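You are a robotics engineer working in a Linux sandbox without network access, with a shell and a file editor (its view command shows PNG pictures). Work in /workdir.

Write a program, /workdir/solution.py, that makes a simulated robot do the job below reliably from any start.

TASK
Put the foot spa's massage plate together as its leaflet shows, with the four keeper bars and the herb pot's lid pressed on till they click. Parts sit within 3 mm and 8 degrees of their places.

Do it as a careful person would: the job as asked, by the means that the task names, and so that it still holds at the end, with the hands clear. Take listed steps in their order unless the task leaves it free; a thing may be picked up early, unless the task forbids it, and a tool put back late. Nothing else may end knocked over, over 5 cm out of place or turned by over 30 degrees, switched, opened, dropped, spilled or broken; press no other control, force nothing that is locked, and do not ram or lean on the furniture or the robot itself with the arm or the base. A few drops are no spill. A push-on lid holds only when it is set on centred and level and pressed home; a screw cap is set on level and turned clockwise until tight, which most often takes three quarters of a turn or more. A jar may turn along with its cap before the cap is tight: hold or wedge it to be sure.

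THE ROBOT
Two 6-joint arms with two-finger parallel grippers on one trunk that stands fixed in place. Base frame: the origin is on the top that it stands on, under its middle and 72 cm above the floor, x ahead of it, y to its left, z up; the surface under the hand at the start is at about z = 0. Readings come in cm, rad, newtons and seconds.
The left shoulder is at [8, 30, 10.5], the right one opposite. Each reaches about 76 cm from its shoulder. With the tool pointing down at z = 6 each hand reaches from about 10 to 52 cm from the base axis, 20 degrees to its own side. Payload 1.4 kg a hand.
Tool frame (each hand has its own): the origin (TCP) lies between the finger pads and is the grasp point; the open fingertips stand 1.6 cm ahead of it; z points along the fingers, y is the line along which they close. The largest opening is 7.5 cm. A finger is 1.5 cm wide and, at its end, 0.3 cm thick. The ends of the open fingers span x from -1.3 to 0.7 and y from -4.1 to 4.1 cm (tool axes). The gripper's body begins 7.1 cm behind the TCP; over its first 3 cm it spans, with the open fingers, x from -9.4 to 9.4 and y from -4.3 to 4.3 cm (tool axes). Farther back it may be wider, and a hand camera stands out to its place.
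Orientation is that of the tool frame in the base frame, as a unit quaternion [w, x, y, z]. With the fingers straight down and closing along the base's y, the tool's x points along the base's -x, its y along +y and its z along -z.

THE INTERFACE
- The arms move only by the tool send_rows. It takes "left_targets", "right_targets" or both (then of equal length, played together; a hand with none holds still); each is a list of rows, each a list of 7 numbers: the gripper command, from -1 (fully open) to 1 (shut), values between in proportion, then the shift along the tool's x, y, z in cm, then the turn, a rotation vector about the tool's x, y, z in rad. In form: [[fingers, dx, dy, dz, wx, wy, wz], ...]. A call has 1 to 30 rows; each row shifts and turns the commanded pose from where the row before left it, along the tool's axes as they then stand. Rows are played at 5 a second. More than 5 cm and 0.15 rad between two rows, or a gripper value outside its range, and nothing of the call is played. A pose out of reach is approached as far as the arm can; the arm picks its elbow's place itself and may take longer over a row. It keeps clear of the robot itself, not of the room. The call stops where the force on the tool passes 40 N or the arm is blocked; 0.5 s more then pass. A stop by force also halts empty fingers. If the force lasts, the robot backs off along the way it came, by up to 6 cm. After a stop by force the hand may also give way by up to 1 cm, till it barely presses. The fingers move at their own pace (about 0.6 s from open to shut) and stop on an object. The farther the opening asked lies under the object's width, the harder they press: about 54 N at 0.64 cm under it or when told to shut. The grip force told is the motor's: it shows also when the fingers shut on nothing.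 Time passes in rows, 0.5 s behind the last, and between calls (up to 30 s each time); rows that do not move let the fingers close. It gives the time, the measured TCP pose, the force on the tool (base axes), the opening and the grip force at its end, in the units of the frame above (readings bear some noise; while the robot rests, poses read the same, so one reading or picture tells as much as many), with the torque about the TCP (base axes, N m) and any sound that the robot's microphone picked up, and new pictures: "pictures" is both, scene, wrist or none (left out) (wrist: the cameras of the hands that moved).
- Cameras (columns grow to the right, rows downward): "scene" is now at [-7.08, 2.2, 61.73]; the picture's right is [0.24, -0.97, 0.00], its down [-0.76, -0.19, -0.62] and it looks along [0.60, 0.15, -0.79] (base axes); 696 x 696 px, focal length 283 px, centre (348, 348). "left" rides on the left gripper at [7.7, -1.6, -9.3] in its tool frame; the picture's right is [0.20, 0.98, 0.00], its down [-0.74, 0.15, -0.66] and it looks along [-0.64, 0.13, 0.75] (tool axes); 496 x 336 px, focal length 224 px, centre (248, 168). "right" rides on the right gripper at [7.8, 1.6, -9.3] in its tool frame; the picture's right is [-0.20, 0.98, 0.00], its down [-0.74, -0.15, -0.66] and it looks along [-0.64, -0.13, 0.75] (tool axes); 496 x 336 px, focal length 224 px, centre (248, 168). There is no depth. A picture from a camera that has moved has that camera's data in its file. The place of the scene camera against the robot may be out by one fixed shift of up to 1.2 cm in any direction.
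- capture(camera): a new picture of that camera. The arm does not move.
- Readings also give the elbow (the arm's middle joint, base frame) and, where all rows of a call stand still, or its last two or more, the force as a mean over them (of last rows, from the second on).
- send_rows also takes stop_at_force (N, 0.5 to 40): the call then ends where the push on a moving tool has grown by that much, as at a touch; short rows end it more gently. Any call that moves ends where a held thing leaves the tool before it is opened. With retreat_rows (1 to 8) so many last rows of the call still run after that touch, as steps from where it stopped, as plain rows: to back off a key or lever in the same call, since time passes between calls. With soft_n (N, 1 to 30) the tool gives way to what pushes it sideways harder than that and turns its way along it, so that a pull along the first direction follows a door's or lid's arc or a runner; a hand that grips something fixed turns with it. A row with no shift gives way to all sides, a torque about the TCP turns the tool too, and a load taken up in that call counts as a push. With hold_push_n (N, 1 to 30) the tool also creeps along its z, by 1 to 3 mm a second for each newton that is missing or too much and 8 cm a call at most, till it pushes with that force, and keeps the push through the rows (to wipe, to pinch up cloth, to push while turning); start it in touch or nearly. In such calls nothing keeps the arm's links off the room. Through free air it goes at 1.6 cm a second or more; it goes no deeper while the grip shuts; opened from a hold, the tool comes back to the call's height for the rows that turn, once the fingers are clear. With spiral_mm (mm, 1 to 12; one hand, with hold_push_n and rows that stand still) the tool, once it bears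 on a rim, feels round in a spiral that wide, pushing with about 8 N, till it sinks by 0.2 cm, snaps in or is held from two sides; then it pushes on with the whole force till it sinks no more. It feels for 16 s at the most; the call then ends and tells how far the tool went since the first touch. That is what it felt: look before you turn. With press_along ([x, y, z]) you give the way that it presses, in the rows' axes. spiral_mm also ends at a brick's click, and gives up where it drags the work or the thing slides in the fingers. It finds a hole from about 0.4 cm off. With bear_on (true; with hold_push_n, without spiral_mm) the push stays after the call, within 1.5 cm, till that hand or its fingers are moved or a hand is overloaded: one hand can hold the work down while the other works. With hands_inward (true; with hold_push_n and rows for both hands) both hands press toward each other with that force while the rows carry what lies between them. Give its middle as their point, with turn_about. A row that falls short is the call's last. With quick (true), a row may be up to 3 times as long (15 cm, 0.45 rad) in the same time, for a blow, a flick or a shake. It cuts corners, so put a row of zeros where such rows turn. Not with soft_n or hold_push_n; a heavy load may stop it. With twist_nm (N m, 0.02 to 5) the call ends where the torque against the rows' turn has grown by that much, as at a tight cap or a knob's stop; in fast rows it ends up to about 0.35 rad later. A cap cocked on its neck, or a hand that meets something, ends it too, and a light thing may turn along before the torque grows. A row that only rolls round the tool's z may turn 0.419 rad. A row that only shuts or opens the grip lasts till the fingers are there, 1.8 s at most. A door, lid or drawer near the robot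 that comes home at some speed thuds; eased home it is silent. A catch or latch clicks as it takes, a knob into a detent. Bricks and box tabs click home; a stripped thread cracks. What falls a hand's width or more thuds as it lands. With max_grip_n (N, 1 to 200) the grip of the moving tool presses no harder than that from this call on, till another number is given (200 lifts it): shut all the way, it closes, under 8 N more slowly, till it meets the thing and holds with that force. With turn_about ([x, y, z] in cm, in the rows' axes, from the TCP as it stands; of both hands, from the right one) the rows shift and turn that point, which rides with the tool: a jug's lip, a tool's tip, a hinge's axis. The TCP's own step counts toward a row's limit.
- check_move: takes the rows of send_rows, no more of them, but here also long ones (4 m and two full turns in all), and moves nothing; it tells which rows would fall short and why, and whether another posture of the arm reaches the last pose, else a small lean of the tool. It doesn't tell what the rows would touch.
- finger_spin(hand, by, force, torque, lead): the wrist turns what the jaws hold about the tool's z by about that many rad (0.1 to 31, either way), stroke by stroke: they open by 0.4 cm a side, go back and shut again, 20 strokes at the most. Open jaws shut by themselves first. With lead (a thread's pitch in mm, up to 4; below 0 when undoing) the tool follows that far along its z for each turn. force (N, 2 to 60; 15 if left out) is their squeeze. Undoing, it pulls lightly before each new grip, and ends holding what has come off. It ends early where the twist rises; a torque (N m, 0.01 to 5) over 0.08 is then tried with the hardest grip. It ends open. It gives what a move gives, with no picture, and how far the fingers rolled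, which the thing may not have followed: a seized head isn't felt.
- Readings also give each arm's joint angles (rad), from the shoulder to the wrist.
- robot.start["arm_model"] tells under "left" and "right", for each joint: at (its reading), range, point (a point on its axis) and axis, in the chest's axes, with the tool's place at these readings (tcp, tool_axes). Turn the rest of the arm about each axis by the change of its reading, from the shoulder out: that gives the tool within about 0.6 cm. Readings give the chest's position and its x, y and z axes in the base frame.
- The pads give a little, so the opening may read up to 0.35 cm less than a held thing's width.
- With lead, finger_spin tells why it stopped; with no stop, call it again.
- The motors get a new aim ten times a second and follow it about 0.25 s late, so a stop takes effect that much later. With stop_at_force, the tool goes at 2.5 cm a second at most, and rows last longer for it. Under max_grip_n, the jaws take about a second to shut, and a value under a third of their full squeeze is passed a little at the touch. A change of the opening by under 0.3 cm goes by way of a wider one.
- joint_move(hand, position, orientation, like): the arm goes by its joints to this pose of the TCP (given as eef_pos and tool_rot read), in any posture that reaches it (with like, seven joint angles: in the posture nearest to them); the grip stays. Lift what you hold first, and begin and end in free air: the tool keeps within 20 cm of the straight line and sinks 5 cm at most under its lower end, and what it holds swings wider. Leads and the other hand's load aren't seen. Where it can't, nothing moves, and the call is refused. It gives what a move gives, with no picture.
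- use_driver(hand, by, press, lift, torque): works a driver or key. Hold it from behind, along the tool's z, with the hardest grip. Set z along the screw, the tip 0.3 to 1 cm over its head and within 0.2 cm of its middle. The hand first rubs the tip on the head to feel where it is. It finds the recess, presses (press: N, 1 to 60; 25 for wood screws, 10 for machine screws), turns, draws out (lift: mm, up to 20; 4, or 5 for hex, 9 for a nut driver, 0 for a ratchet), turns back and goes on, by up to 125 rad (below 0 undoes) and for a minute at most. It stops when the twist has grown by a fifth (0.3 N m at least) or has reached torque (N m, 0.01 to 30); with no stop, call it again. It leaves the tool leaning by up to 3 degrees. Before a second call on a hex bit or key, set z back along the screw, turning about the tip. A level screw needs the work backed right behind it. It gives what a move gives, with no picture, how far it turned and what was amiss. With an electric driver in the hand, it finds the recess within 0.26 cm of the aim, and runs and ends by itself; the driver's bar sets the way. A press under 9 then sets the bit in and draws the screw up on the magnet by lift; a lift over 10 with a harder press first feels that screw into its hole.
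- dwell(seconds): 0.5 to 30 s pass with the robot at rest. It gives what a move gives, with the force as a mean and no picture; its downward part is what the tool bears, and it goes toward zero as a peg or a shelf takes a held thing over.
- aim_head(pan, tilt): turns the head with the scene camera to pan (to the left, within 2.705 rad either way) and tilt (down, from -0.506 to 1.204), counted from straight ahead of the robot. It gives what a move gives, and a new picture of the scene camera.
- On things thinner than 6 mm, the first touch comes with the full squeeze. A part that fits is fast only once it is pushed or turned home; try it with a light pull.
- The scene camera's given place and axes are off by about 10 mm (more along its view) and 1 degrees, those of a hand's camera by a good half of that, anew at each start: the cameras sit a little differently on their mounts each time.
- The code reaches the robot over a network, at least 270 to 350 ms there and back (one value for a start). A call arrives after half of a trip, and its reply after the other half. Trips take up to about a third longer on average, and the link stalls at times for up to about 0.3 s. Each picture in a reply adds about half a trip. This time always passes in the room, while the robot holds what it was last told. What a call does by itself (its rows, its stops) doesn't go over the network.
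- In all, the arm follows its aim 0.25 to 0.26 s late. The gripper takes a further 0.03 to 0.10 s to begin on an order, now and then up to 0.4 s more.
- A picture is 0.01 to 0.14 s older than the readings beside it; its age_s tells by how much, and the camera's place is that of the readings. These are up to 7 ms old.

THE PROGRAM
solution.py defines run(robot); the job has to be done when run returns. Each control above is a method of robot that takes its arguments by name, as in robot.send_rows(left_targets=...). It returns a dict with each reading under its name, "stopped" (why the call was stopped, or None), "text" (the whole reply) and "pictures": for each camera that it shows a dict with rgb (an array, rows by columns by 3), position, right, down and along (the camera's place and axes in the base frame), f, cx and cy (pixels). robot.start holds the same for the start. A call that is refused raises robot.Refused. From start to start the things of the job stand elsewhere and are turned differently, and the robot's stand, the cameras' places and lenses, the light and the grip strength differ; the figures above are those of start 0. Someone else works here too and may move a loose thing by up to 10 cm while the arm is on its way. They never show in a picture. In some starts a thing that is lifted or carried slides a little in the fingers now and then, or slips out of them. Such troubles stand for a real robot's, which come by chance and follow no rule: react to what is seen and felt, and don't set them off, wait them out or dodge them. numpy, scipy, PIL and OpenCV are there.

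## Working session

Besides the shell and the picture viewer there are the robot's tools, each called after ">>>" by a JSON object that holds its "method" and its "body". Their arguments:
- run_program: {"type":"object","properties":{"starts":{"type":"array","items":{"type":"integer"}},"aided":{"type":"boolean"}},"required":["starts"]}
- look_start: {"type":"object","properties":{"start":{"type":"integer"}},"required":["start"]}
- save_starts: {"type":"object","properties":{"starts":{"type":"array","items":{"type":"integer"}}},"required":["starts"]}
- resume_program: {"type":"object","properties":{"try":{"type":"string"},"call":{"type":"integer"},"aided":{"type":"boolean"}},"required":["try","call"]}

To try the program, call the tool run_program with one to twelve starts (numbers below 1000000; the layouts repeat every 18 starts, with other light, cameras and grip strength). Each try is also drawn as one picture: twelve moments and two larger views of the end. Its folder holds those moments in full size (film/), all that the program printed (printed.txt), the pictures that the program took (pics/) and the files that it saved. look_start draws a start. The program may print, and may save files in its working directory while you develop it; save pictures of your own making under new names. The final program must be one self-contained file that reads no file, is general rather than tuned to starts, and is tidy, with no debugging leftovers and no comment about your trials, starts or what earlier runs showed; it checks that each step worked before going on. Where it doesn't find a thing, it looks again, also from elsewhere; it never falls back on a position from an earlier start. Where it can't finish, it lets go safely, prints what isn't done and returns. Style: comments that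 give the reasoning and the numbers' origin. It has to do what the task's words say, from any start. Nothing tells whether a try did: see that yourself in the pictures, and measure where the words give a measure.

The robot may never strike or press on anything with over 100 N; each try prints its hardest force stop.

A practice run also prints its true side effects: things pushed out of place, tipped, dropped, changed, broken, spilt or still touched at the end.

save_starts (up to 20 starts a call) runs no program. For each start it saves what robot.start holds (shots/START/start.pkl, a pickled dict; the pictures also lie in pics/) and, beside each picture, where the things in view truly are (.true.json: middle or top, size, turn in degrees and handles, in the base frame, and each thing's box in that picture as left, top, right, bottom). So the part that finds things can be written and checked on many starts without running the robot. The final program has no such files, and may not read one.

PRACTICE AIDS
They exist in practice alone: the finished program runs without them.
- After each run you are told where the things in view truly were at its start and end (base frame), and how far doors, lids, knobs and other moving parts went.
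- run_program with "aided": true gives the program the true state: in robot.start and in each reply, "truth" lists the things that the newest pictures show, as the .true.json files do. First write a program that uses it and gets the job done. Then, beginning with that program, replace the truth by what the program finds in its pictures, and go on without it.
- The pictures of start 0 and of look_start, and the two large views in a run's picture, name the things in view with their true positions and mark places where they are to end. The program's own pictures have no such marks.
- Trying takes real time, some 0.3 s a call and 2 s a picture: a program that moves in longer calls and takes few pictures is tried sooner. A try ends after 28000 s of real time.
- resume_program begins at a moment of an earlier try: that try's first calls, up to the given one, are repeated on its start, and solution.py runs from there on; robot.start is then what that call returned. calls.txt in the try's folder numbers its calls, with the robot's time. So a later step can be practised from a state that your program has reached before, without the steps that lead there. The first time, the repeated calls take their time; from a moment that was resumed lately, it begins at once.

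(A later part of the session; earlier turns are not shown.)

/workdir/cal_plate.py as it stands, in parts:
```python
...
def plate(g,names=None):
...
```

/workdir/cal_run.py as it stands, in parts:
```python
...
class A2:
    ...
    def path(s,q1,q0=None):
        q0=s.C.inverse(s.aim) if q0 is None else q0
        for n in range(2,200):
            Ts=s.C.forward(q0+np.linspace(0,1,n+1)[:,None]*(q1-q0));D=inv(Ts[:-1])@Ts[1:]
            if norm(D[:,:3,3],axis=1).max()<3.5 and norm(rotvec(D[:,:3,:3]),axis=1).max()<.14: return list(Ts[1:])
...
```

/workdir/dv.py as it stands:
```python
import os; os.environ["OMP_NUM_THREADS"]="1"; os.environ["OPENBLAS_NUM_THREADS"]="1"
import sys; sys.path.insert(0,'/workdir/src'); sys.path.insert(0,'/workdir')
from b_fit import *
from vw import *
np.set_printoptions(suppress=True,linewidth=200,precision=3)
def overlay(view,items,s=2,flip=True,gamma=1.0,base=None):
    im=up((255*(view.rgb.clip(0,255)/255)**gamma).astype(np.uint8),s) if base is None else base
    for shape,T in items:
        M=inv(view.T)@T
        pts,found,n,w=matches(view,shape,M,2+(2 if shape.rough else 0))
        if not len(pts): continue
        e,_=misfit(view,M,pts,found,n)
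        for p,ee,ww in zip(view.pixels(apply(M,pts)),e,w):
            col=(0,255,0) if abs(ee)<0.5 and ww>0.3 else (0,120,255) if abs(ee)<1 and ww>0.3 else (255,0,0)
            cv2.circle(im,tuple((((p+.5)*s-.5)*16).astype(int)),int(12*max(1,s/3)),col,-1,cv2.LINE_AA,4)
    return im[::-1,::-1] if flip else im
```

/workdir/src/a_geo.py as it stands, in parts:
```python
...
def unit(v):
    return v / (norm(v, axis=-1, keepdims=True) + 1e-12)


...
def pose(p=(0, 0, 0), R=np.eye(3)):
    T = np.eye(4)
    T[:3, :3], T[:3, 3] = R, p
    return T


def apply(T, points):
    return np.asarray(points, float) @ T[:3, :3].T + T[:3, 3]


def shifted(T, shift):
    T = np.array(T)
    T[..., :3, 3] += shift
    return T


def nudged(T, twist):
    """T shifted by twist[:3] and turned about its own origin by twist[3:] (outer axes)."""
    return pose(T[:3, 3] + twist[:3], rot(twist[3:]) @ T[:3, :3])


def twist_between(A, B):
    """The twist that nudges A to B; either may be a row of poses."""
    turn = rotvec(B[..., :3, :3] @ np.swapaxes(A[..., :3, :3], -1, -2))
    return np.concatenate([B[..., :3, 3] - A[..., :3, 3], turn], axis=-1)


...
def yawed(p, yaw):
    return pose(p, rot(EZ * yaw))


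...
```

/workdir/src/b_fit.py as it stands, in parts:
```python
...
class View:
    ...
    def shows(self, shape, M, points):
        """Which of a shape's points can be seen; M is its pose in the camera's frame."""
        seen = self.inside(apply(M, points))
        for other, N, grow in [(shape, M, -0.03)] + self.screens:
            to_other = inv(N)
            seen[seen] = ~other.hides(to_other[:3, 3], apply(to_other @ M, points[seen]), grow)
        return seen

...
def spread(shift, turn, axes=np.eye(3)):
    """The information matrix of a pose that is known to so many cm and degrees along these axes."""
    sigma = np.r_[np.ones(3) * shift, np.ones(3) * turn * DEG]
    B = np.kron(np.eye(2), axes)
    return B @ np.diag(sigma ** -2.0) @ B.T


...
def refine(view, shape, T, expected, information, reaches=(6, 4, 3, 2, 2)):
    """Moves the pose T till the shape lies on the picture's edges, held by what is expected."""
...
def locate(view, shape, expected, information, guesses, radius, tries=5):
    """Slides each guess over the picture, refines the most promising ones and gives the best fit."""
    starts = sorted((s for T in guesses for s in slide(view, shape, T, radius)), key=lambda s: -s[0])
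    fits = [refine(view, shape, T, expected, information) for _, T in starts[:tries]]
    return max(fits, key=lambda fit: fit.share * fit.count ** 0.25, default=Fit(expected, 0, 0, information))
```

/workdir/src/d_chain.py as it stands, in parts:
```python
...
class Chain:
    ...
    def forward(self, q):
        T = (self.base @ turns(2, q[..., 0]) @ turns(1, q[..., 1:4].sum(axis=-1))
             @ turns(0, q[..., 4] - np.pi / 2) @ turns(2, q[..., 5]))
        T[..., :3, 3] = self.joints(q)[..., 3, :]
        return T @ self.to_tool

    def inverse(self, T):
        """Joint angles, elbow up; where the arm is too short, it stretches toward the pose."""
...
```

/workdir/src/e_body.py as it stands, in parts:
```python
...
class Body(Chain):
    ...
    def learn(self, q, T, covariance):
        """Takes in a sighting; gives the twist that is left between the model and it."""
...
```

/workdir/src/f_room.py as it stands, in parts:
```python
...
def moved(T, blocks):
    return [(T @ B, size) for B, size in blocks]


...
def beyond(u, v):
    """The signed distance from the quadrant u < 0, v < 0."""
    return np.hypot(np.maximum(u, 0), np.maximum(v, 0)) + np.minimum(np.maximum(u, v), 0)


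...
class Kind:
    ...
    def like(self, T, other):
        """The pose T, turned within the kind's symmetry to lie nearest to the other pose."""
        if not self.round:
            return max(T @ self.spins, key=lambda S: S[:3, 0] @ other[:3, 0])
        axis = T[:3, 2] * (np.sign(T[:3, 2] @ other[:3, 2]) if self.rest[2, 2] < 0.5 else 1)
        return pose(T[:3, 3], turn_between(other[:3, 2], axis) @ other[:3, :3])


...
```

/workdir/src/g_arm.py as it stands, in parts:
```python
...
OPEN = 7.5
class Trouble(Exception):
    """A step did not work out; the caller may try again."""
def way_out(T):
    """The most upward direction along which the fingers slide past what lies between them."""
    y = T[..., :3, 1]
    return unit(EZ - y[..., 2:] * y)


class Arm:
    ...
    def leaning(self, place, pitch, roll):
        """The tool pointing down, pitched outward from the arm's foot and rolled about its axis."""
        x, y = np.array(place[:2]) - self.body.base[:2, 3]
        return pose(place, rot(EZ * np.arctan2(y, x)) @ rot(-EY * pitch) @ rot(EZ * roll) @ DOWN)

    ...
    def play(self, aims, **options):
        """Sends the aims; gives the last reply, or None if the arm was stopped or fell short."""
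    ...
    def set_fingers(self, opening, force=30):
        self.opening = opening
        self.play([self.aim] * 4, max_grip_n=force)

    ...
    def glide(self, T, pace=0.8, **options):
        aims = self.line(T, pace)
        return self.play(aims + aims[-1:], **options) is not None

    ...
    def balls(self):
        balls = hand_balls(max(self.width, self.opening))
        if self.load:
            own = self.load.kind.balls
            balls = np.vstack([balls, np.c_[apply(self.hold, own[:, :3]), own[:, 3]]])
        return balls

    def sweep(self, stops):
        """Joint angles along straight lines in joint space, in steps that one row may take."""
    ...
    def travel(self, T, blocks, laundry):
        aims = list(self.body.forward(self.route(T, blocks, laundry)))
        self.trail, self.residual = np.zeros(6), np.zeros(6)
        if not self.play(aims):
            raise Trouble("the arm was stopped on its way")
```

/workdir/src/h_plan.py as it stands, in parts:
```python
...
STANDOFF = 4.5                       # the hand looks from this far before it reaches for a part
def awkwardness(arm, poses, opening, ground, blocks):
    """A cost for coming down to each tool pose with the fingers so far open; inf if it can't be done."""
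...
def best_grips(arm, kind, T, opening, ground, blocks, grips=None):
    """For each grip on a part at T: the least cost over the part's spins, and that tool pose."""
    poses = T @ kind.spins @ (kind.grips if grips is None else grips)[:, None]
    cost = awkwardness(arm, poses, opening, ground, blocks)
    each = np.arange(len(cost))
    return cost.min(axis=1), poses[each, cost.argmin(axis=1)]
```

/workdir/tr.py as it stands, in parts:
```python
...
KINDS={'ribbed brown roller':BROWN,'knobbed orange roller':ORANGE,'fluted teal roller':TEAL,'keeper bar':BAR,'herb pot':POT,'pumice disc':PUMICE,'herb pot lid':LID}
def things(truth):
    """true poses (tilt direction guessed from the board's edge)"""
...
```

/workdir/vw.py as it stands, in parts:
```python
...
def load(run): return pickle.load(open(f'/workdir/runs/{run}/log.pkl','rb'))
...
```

```bash
cd /workdir; cat > src/j_job.py <<'E'
from h_plan import *
# --------------------------------------------------------------------------------------
# The job.
# --------------------------------------------------------------------------------------


class Part:
    def __init__(self, kind, T):
        self.kind, self.T, self.seated = kind, T, False


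class Job:
    def __init__(self, robot):
        self.robot = robot
        self.arms = [Arm(robot, side) for side in ("left", "right")]
        self.plate = None                # the plate's pose, which all sightings are referred to
        self.parts = []
        self.busy = None                 # the arm that is over the table

    # ---- The room as it is known.

    def ground(self):
        return moved(self.plate, GROUND)

    def blocks(self, but=None):
        held = [arm.load for arm in self.arms]
        return (moved(self.plate, FIXTURES) + ROBOT
                + [(part.T, part.kind.size) for part in self.parts if part is not but and part not in held])

    def go(self, arm, T):
        """Takes one hand to T; the other one leaves the table first."""
        if self.busy not in (None, arm):
            self.park(self.busy)
        self.busy = arm
        arm.travel(T, self.ground() + self.blocks(), moved(self.plate, LAUNDRY))

    def park(self, arm):
        self.go(arm, arm.park)
        self.busy = None

    def rested(self, kind, T):
        """T raised or lowered till the part just touches the board or the table."""
        x, y, z = apply(inv(self.plate) @ T, kind.balls[:, :3]).T
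        on_board = (BOARD_X[0] < x) & (x < BOARD_X[1]) & (np.abs(y) < BOARD_Y[1])
        return shifted(T, EZ * (np.where(on_board, 0, -MAT) - z).max())

    # ---- Seeing with a hand's camera.

    def look(self, arm):
        """A picture whose camera pose is corrected by the plate, where enough of that shows."""
        view = arm.look()
        screens = list(view.screens)
        to_camera = inv(view.T)
        for part in self.parts:
            T = arm.tool @ arm.hold if part is arm.load else part.T
            if part is arm.load or part.seated:
                view.screens.append((part.kind.shape, to_camera @ T, 0.25))
        view.fixed = self.fix(arm, view)
        view.screens = screens
        return view

    def fix(self, arm, view):
        tool, doubt = arm.tool, arm.body.doubt(arm.q)
        lever = np.eye(6)                # from a twist of the plate to the same twist at the tool
        lever[:3, 3:] = np.cross(np.eye(3), self.plate[:3, 3] - tool[:3, 3])
        prior = lever.T @ inv(9 * doubt) @ lever
        unsure = np.sqrt(np.trace(doubt[3:, 3:])) > 1.5 * DEG
        fit = refine(view, PLATE, self.plate, self.plate, prior, (8, 5, 3, 2, 2))
        if unsure or fit.share < 0.7 and fit.count > 100:
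            guesses = [view.T @ pose(EZ * depth, rot(EZ * roll * DEG)) @ inv(view.T) @ self.plate
                       for depth in (-1.5, 0, 1.5) for roll in ((-6, -3, 0, 3, 6) if unsure else (0,))]
            fit = max(fit, locate(view, PLATE, self.plate, prior, guesses, 45 if unsure else 20, 6),
                      key=lambda fit: fit.share)
        self.note("fix", arm, view, PLATE, fit, self.plate)
        if fit.share < 0.65 or fit.count < (200 if unsure else 80):
            return False
        true = self.plate @ inv(fit.T) @ tool
        arm.residual = arm.body.learn(arm.q, true, lever @ inv(fit.information) @ lever.T)
        view.T = arm.tool @ arm.mount
        return True

    def note(self, *things):
        pass

    def viewpoint(self, arm, target, roll, distance=10):
        """A pose in which the hand points at the target, rolled by about that much."""
        poses = np.array([arm.leaning(target, pitch * DEG, (roll + more) * DEG) @ pose(-EZ * distance)
                          for pitch in range(-20, 50, 8) for more in (0, -20, 20)])
        cost = awkwardness(arm, poses, OPEN, self.ground(), self.blocks())
        return poses[cost.argmin()] if np.isfinite(cost.min()) else None

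    def calibrate(self, arm):
        """Looks at the plate with the wrist in different postures, which shows the joints' errors."""
        for roll, y in ((0, 0), (65, 5), (-65, -5), (30, -3), (-30, 3), (0, 0)):
            if len(arm.body.sightings) < 3:
                T = self.viewpoint(arm, apply(self.plate, (0, y, WALL)), roll)
                if T is not None:
                    self.go(arm, T)
                    self.look(arm)
        if len(arm.body.sightings) < 2:
            raise Trouble("the " + arm.side + " camera does not find the plate")

    def sight(self, arm, part, view):
        """Fits a loose part near where it is expected; tells whether it is there."""
        kind, T = part.kind, part.T
        x, y, _ = apply(inv(self.plate), T[:3, 3])
        view.screens.append((CRADLES, inv(view.T) @ self.plate, 0.05))
        rim = apply(inv(self.plate) @ T, kind.balls[:, :3])
        outside = beyond(np.abs(rim[:, 0] - np.mean(BOARD_X)) - np.ptp(BOARD_X) / 2, np.abs(rim[:, 1]) - BOARD_Y[1])
        astride = outside.min() < 0.7 and outside.max() > -0.7
        lying = kind.rest[2, 2] < 0.5
        along = T[:3, 2 if lying else 0]
        level = yawed(T[:3, 3], np.arctan2(along[1], along[0]) + lying * np.pi / 2) @ pose(R=kind.rest)
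        yaws = range(0, 60, 10) if kind is LID else (0,) if kind.round and not lying else (-4, 0, 4)
        leans = [np.zeros(3)]
        if astride:                      # a part across the board's edge may lean
            down = unit((self.plate[:3, :3] @ (rim[outside.argmax()] - rim[outside.argmin()])) * [1, 1, 0])
            edges = self.plate[:3, :3] @ np.array([EX, -EX, EY, -EY]).T
            down = edges[:, np.argmax([x - BOARD_X[1], BOARD_X[0] - x, y - BOARD_Y[1], BOARD_Y[0] - y])]
            if kind is BAR:
                ways = [np.sign(level[:3, k] @ down) * np.cross(EZ, level[:3, k]) * DEG for k in (0, 1)]
                leans += [ways[0] * pitch + ways[1] * roll for pitch, roll in ((4, 0), (7, 0), (4, 12), (3, 24))]
            else:
                leans += [np.cross(EZ, down) * tilt * DEG for tilt in (15, 24, 33)]
        fits = []
        for lean in leans:
            guesses = [nudged(nudged(level, np.r_[0, 0, 0, EZ * yaw * DEG]), np.r_[0, 0, 0, lean]) for yaw in yaws]
            expected = self.rested(kind, guesses[len(guesses) // 2])
            guesses = [shifted(G, expected[:3, 3] - G[:3, 3]) for G in guesses]
            tilt = 8 if lean.any() else 1
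            prior = spread([1.5, 1.5, 0.5 if astride else 0.25], [tilt, tilt, 40])
            fits.append(locate(view, kind.shape, expected, prior, guesses, 25, 3))
        fit = max(fits, key=lambda fit: fit.share * fit.count ** 0.25)
        self.note("sight", arm, view, kind.shape, fit, T)
        if fit.share < 0.55 or fit.count < 30:
            return False
        # The part rests on the ground, so what it seems to lack or exceed is the arm's error.
        drop = self.rested(kind, fit.T)[2, 3] - fit.T[2, 3]
        drop *= abs(drop) < 0.5 and not lying and not view.fixed
        part.T = shifted(fit.T, EZ * drop)
        arm.residual[2] += drop
        return True

    def find_in_hand(self, arm, view):
        """Updates the held part's pose in the hand, where it may have slid or swung."""
        kind, tool = arm.load.kind, arm.tool
        expected = tool @ arm.hold
        fit = locate(view, kind.shape, expected, spread([0.2, 0.06, 0.15], [2, 3, 2], tool[:3, :3]), [expected], 6, 2)
        if fit.share < 0.7:
            guesses = [tool @ pose(EZ * depth, rot(EY * pitch * DEG)) @ arm.hold
                       for depth in (-0.5, 0, 0.5, 1) for pitch in range(-24, 25, 8)]
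            wide = locate(view, kind.shape, expected, spread([1, 0.06, 0.6], [3, 20, 3], tool[:3, :3]), guesses, 30, 6)
            if wide.share > fit.share + 0.08:
                fit = wide
        self.note("hand", arm, view, kind.shape, fit, expected)
        arm.hold = inv(tool) @ fit.T
        return fit.share > 0.45

    # ---- Handling.

    def plan(self, part, seat, arms):
        """The best (cost, arm, grip, tool pose at the part) for taking it to the seat in one go."""
        kind, ground, blocks = part.kind, self.ground(), self.blocks(part)
        plans = []
        for arm in arms:
            taking, poses = best_grips(arm, kind, part.T, kind.width + 1.2, ground, blocks)
            cost = taking + best_grips(arm, kind, seat, kind.width + 0.6, ground, blocks)[0] + 0.3 * (arm is not self.busy)
            plans.append((cost.min(), arm, kind.grips[cost.argmin()], poses[cost.argmin()]))
        return min(plans, key=lambda plan: plan[0])

    def pick(self, part, seat):
        kind = part.kind
        cost, arm, grip, T = self.plan(part, seat, self.arms)
        if not np.isfinite(cost):
            raise Trouble("no grip")
        if len(arm.body.sightings) < 2:
            self.calibrate(arm)
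        arm.opening = OPEN
        for _ in range(3):
            standoff = shifted(T, way_out(T) * STANDOFF)
            self.go(arm, standoff)
            if not self.sight(arm, part, self.look(arm)):
                raise Trouble("the " + kind.name + " is not where it was seen")
            before = T
            cost, _, grip, T = self.plan(part, seat, [arm])
            if not np.isfinite(cost):
                raise Trouble("no grip")
            if norm(twist_between(before, T) / np.repeat([3.5, 0.6], 3)) < 1:
                break
        out = way_out(T)
        above = shifted(T, out * (2 * kind.size[3] if kind.rest[2, 2] > 0.5 else 3))
        arm.opening = kind.width + 1.2
        arm.glide(shifted(above, out * 0.6))
        arm.glide(above, 0.3)
        arm.settle(above, 0.1)
        if not arm.glide(T, 0.3):
            raise Trouble("the fingers met something")
        self.note("at grip", arm, T)
        arm.set_fingers(0)
        if abs(arm.width - kind.width) > 0.4:
            raise Trouble("the fingers missed the " + kind.name)
        arm.load, arm.hold = part, inv(arm.tool) @ part.T
        arm.hold[1, 3] = 0
        self.find_in_hand(arm, self.look(arm))
        arm.glide(shifted(T, EZ * 2), 0.5)
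        arm.glide(shifted(T, EZ * STANDOFF), 1.2)
        return arm

    def present(self, arm, seat):
        """Brings the held part to just above its seat; gives the tool's pose for the seat."""
        kind = arm.load.kind
        cost, (T,) = best_grips(arm, kind, seat, kind.width + 0.6, self.ground(), self.blocks(), inv(arm.hold)[None])
        if not np.isfinite(cost[0]):
            T = best_grips(arm, kind, seat, kind.width + 0.6, self.ground(), [], inv(arm.hold)[None])[1][0]
        self.go(arm, shifted(T, EZ * (kind.entry + 2.2)))
        hover = EZ * (kind.entry + 0.35)
        for attempt in range(4):
            view = self.look(arm)
            if arm.width < kind.width - 0.5 or not self.find_in_hand(arm, view):
                raise Trouble("the " + kind.name + " is lost")
            T = kind.like(seat, arm.tool @ arm.hold) @ inv(arm.hold)
            miss = twist_between(arm.tool, shifted(T, hover))
            self.note("miss", arm, miss)
            if attempt == 0:
                arm.glide(shifted(T, hover + 0.6 * EZ), 0.5)
                arm.glide(shifted(T, hover), 0.2)
            arm.settle(shifted(T, hover))
            if attempt and norm(miss[:2]) < 0.15:
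                break
        return T
E
cat > dev.py <<'E'
import os; os.environ["OMP_NUM_THREADS"]="1"; os.environ["OPENBLAS_NUM_THREADS"]="1"
import sys,pickle,time,traceback; sys.path.insert(0,'/workdir/src'); sys.path.insert(0,'/workdir')
from j_job import *
import tr
cv2.setNumThreads(1)
class Spy:
    def __init__(s,robot): s.r=robot;s.start=robot.start;s.Refused=robot.Refused;s.f=open('log.pk','wb');s.n=0;s.last=robot.start;s.dump(('start',robot.start));s.truth=robot.start.get('truth');s.t=0
    def dump(s,x): pickle.dump(x,s.f);s.f.flush()
    def __getattr__(s,name):
        def call(**kw):
            r=getattr(s.r,name)(**kw);s.n+=1;s.dump(('call',s.n,name,kw,r));s.last=r;s.t=r.get('t',s.t)
            if r.get('truth'): s.truth=r['truth']
            extra=[f'{k}: {v}' for k,v in r.items() if 'reach' in k or 'sound' in k or 'heard' in k or k=='stopped' and v]
            if extra or 'click' in r['text'] or 'thud' in r['text']: say(f'  [{s.n} t{s.t}]',*extra,*[l for l in r['text'].split('\n') if ('click' in l or 'thud' in l) and not extra])
            return r
        return call
F=[None]
def say(*a):
    if F[0] is None: F[0]=open('notes.txt','w')
    print(*a,file=F[0],flush=True)
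def tw(e): return '('+' '.join(f'{x:.1f}' for x in e[:3]*10)+' | '+' '.join(f'{x:.1f}' for x in e[3:]/DEG)+')'
def note(self,what,arm,*a):
    s=self.robot
    if what in('fix','sight','hand','check'):
        view,shape,fit,exp=a;name='plate' if shape is PLATE else [k.name for k in tr.KINDS.values() if k.shape is shape][0]
        s.dump(('fit',s.n,what,arm.side,name,view.T,fit.T,exp,arm.mount,arm.width,fit.share))
        say(f'  {s.n} {what} {arm.side[0]} {fit.share:.2f}/{fit.count}',tw(twist_between(exp,fit.T)) if what!='hand' else tw(twist_between(inv(arm.tool)@exp,inv(arm.tool)@fit.T)))
    elif what=='at grip': say('  at grip',tw(twist_between(a[0],arm.tool)),arm.force)
    elif what=='miss': say('  miss',tw(a[0]))
    else: say(' ',what,*a)
Job.note=note
_settle=Arm.settle
def settle(self,T,*a,**k):
    n=self.robot.n;_settle(self,T,*a,**k);say(f'  settled in {self.robot.n-n}',tw(twist_between(T,self.tool)))
Arm.settle=settle
E
cat > x1.py <<'E'
from dev import *
def run(robot):
    robot=Spy(robot);J=Job(robot);say('mounts',[a.mount_share for a in J.arms])
    for a in J.arms: a.play(list(a.body.forward(a.sweep([a.q,a.body.inverse(a.park)])))[1:])
    r=robot.aim_head(pan=0.0,tilt=1.0)
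    J.plate,th=tr.things(r['truth']);J.parts=[Part(k,shifted(T,[.2,-.2,0])) for k,T in th]
    a=J.arms[0];say(robot.check_move(left_targets=[[-1,0,0,-3,0,0,0],[-1,0,0,40,0,0,0]]))
    for step in STEPS:
      for k in dict.fromkeys(k for k,_ in step):
        seats=[p for kk,p in step if kk is k];parts=sorted([x for x in J.parts if x.kind is k],key=lambda x:x.T[1,3]);pairs=list(zip(seats,parts))
        if J.busy is J.arms[0]: pairs=pairs[::-1]
        for p,part in pairs:
            seat=J.plate@pose(p,k.rest);say(f'== {k.name} {p} from {part.T[:3,3].round(1)} t={robot.t} cpu={time.process_time():.0f}')
            try:
                arm=J.pick(part,seat);say('  width',arm.width);T=J.present(arm,seat);h=lambda:(arm.tool@arm.hold)[2,3]-seat[2,3]
                f0=arm.force.copy();s='  down: '
                arm.glide(shifted(T,EZ*.5),.2)
                for z in (.3,.1,-.1,-.3)+((-.6,-.9,-1.2,-1.6,-2,-2.5) if k.clicks else ()):
                    c=arm.clicks;ok=arm.glide(shifted(T,EZ*z),.2);s+=f'{z}:{h():.2f}/{arm.force[2]-f0[2]:.0f}N '
                    if arm.clicks>c or not ok: s+='CLICK' if ok else 'STOP';break
                say(s,tw(twist_between(T,arm.tool)))
                if k.clicks: arm.glide(shifted(T,EZ*max(h(),0)),.3)
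                arm.set_fingers(k.width+.7);arm.load=None;part.T=k.like(seat,arm.tool@arm.hold);part.seated=True
                arm.glide(shifted(T,way_out(T)*2.5),.6);arm.opening=OPEN;arm.glide(shifted(T,way_out(T)*STANDOFF),1)
                v=J.look(arm);v.screens.append((PLATE,inv(v.T)@J.plate,0));f=locate(v,k.shape,part.T,spread(.4,5),[part.T],8,2);J.note('check',arm,v,k.shape,f,part.T)
                t=min([t for t in robot.truth if tr.KINDS.get(t['name']) is k],key=lambda t:norm(t['centre']-seat[:3,3]),default=None)
                if t: say('  TRUTH',(t['centre']-seat[:3,3]).round(2),t['yaw'],t['tilt'])
            except Trouble as e:
                say('  TROUBLE',e);arm=J.busy
                if arm:
                    if arm.load: arm.load=None
                    arm.set_fingers(min(OPEN,arm.width+1.5));arm.glide(shifted(arm.tool,EZ*4))
            except Exception: say(traceback.format_exc());return
    J.park(J.busy);say('end',robot.t,time.process_time())
E
cat > solution.py <<'E'
import sys; sys.path.insert(0,'/workdir')
from x1 import run
E
python -c "import x1"
```

```text
(no output)
```

>>> {"method": "run_program", "body": {"starts": [5,1,12,9], "aided": true}}

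```text
start 5: the program ran to its end; ended at 1027 s after 455 calls; force stops 1, the hardest at 43 N; side effects: none; picture: runs/010_start5/film.png
truly, at the start (base frame, cm): ribbed brown roller middle [46.4, 18.5, 2.6], turned -90.0 degrees; ribbed brown roller middle [34.4, -26.5, 2.6], turned -90.0 degrees; knobbed orange roller middle [46.4, -26.5, 2.6], turned -90.0 degrees; knobbed orange roller middle [34.4, 18.5, 2.6], turned -90.0 degrees; fluted teal roller middle [40.4, 18.5, 2.6], turned -90.0 degrees; fluted teal roller middle [40.4, -26.5, 2.6], turned -90.0 degrees; pumice disc middle [41.2, 26.5, 2.2], turned -90.0 degrees; herb pot middle [10.5, -0.1, 1.4], turned -167.0 degrees; keeper bar middle [11.7, -11.1, 0.6], turned -157.0 degrees; keeper bar middle [26.5, 15.5, 1.5], turned -2.0 degrees; keeper bar middle [20.5, -23.5, 1.5], turned -3.0 degrees; keeper bar middle [21.2, 6.9, 1.5], turned 178.0 degrees; herb pot lid middle [13.2, 15.1, 0.8], turned 28.0 degrees; yellow t-shirt middle [29.6, 40.4, 3.0]; green t-shirt middle [28.9, -46.0, 2.6]; folded child's t-shirt middle [54.0, -49.0, 3.1], turned -89.0 degrees
truly, at the end (base frame, cm): ribbed brown roller middle [35.4, 3.9, 3.3], turned -90.0 degrees; ribbed brown roller middle [34.6, -26.4, 2.6], turned -90.0 degrees; knobbed orange roller middle [40.2, -12.1, 3.3], turned -90.0 degrees; knobbed orange roller middle [40.3, 3.9, 3.3], turned -90.0 degrees; fluted teal roller middle [45.4, 3.9, 3.3], turned -90.0 degrees; fluted teal roller middle [45.3, -12.1, 3.3], turned 90.0 degrees; pumice disc middle [36.4, -4.1, 3.2], turned 92.0 degrees; herb pot middle [44.3, -4.0, 2.9], turned 55.0 degrees; keeper bar middle [40.3, -8.6, 4.5], turned 90.0 degrees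; keeper bar middle [40.4, 7.4, 4.5], turned 89.0 degrees; keeper bar middle [40.3, -15.6, 4.5], turned -91.0 degrees; keeper bar middle [40.3, 0.4, 4.5], turned -90.0 degrees; herb pot lid middle [44.3, -4.0, 4.6], turned -15.0 degrees; green t-shirt middle [28.9, -46.0, 2.6]; yellow t-shirt middle [29.7, 40.3, 2.9]; folded child's t-shirt middle [54.0, -49.0, 3.1], turned -89.0 degrees

start 1: the program ran to its end; ended at 884 s after 393 calls; force stops 1, the hardest at 44 N; side effects: none; picture: runs/010_start1/film.png
truly, at the start (base frame, cm): ribbed brown roller middle [51.4, 13.5, 2.6], turned -90.0 degrees; ribbed brown roller middle [39.4, -31.5, 2.6], turned -90.0 degrees; knobbed orange roller middle [51.4, -31.5, 2.6], turned -90.0 degrees; knobbed orange roller middle [39.4, 13.5, 2.6], turned -90.0 degrees; fluted teal roller middle [45.4, 13.5, 2.6], turned -90.0 degrees; fluted teal roller middle [45.4, -31.5, 2.6], turned -90.0 degrees; pumice disc middle [12.0, 16.1, 1.7], turned -127.0 degrees; herb pot middle [16.0, -13.4, 1.4], turned 81.0 degrees; keeper bar middle [32.6, -19.7, 1.5], turned 7.0 degrees; keeper bar middle [23.5, -8.7, 1.5], turned 161.0 degrees; keeper bar middle [14.9, -25.5, 0.6], turned 11.0 degrees; keeper bar middle [27.5, 8.2, 1.5], turned -141.0 degrees; herb pot lid middle [10.4, -0.7, 0.8], turned -143.0 degrees; yellow t-shirt middle [34.6, 35.4, 3.0]; massage plate middle [45.3, -9.0, 2.8], turned -90.0 degrees; massage work board middle [38.5, -9.0, 1.4], turned -90.0 degrees
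truly, at the end (base frame, cm): ribbed brown roller middle [40.6, -1.2, 3.3], turned -90.0 degrees; ribbed brown roller middle [40.5, -17.2, 3.3], turned -90.0 degrees; knobbed orange roller middle [45.4, -17.2, 3.3], turned -90.0 degrees; knobbed orange roller middle [45.6, -1.1, 3.3], turned -90.0 degrees; fluted teal roller middle [51.4, -1.0, 4.0], turned -122.0 degrees; fluted teal roller middle [50.5, -17.1, 3.3], turned -90.0 degrees; pumice disc middle [41.6, -9.1, 3.2], turned -14.0 degrees; herb pot middle [49.6, -9.1, 2.9], turned -132.0 degrees; keeper bar middle [45.5, -13.6, 4.5], turned -90.0 degrees; keeper bar middle [30.7, -7.8, 1.5], turned 145.0 degrees; keeper bar middle [14.9, -25.5, 0.6], turned 11.0 degrees; keeper bar middle [45.6, 2.2, 5.5], turned -90.0 degrees; herb pot lid middle [49.6, -9.1, 4.6], turned 61.0 degrees; green t-shirt middle [33.9, -51.0, 2.6]; yellow t-shirt middle [34.6, 35.4, 3.0]; folded child's t-shirt middle [59.0, -54.0, 3.1], turned -89.0 degrees

start 12: the program ran to its end; ended at 955 s after 425 calls; force stops 0; side effects: none; picture: runs/010_start12/film.png
truly, at the start (base frame, cm): ribbed brown roller middle [46.4, 18.5, 2.6], turned -90.0 degrees; ribbed brown roller middle [34.4, -26.5, 2.6], turned -90.0 degrees; knobbed orange roller middle [46.4, -26.5, 2.6], turned -90.0 degrees; knobbed orange roller middle [34.4, 18.5, 2.6], turned -90.0 degrees; fluted teal roller middle [40.4, 18.5, 2.6], turned -90.0 degrees; fluted teal roller middle [40.4, -26.5, 2.6], turned -90.0 degrees; pumice disc middle [45.4, 26.7, 2.2], turned 156.0 degrees; herb pot middle [19.2, 4.2, 2.3], turned -87.0 degrees; keeper bar middle [11.4, -8.3, 0.6], turned -152.0 degrees; keeper bar middle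 [26.5, 15.5, 1.5], turned -2.0 degrees; keeper bar middle [40.0, -34.0, 1.1], turned -80.0 degrees; keeper bar middle [10.6, 15.6, 0.6], turned -164.0 degrees; herb pot lid middle [28.8, -24.0, 1.7], turned -161.0 degrees; yellow t-shirt middle [29.6, 40.4, 3.0]; green t-shirt middle [28.9, -46.0, 2.6]; folded child's t-shirt middle [54.0, -49.0, 3.1], turned -89.0 degrees
truly, at the end (base frame, cm): ribbed brown roller middle [35.2, 4.1, 3.3], turned -90.0 degrees; ribbed brown roller middle [35.4, -12.0, 3.3], turned -90.0 degrees; knobbed orange roller middle [40.3, -12.0, 3.3], turned 90.0 degrees; knobbed orange roller middle [40.2, 4.1, 3.3], turned -90.0 degrees; fluted teal roller middle [45.2, 4.1, 3.3], turned -90.0 degrees; fluted teal roller middle [45.3, -12.0, 3.3], turned -90.0 degrees; pumice disc middle [36.5, 12.9, 2.9], turned -70.0 degrees; herb pot middle [44.3, -4.0, 2.9], turned -125.0 degrees; keeper bar middle [40.3, -8.5, 4.5], turned 90.0 degrees; keeper bar middle [40.3, 0.5, 4.5], turned 91.0 degrees; keeper bar middle [40.3, -15.5, 4.6], turned -90.0 degrees; keeper bar middle [10.6, 15.6, 0.6], turned -164.0 degrees; herb pot lid middle [44.3, -4.0, 4.6], turned 120.0 degrees; green t-shirt middle [29.1, -45.6, 2.3]; yellow t-shirt middle [29.6, 40.4, 3.0]; folded child's t-shirt middle [54.0, -49.0, 3.1], turned -89.0 degrees

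start 9: the program ran to its end; ended at 1003 s after 423 calls; force stops 0; side effects: none; picture: runs/010_start9/film.png
truly, at the start (base frame, cm): ribbed brown roller middle [51.4, 13.5, 2.6], turned -90.0 degrees; ribbed brown roller middle [39.4, -31.5, 2.6], turned -90.0 degrees; knobbed orange roller middle [51.4, -31.5, 2.6], turned -90.0 degrees; knobbed orange roller middle [39.4, 13.5, 2.6], turned -90.0 degrees; fluted teal roller middle [45.4, 13.5, 2.6], turned -90.0 degrees; fluted teal roller middle [45.4, -31.5, 2.6], turned -90.0 degrees; pumice disc middle [14.7, -19.5, 1.7], turned 174.0 degrees; herb pot middle [20.0, -26.8, 1.9], turned -3.0 degrees; keeper bar middle [29.1, -31.6, 1.5], turned 178.0 degrees; keeper bar middle [15.0, 2.1, 0.6], turned -43.0 degrees; keeper bar middle [24.3, -32.6, 1.5], turned 2.0 degrees; keeper bar middle [25.9, 3.6, 1.5], turned -163.0 degrees; herb pot lid middle [16.8, -12.6, 0.8], turned 35.0 degrees; yellow t-shirt middle [34.6, 35.4, 3.0]; massage plate middle [45.3, -9.0, 2.8], turned -90.0 degrees; massage work board middle [38.5, -9.0, 1.4], turned -90.0 degrees
truly, at the end (base frame, cm): ribbed brown roller middle [40.2, -0.9, 3.3], turned 90.0 degrees; ribbed brown roller middle [40.3, -17.0, 3.3], turned 90.0 degrees; knobbed orange roller middle [45.2, -17.0, 3.3], turned -90.0 degrees; knobbed orange roller middle [45.2, -0.9, 3.3], turned -90.0 degrees; fluted teal roller middle [49.1, -0.7, 4.0], turned -43.0 degrees; fluted teal roller middle [50.2, -17.0, 3.3], turned 90.0 degrees; pumice disc middle [41.3, -8.9, 3.2], turned 105.0 degrees; herb pot middle [14.0, -28.8, 1.4], turned 9.0 degrees; keeper bar middle [29.1, -31.6, 1.5], turned 178.0 degrees; keeper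 bar middle [45.3, -4.4, 4.5], turned -90.0 degrees; keeper bar middle [45.2, -20.4, 4.5], turned -90.0 degrees; keeper bar middle [45.3, 2.6, 4.5], turned -89.0 degrees; herb pot lid middle [49.4, -8.7, 2.5], turned 135.0 degrees; green t-shirt middle [33.9, -51.0, 2.6]; yellow t-shirt middle [34.6, 35.4, 3.0]; folded child's t-shirt middle [59.0, -54.0, 3.1], turned -89.0 degrees
```

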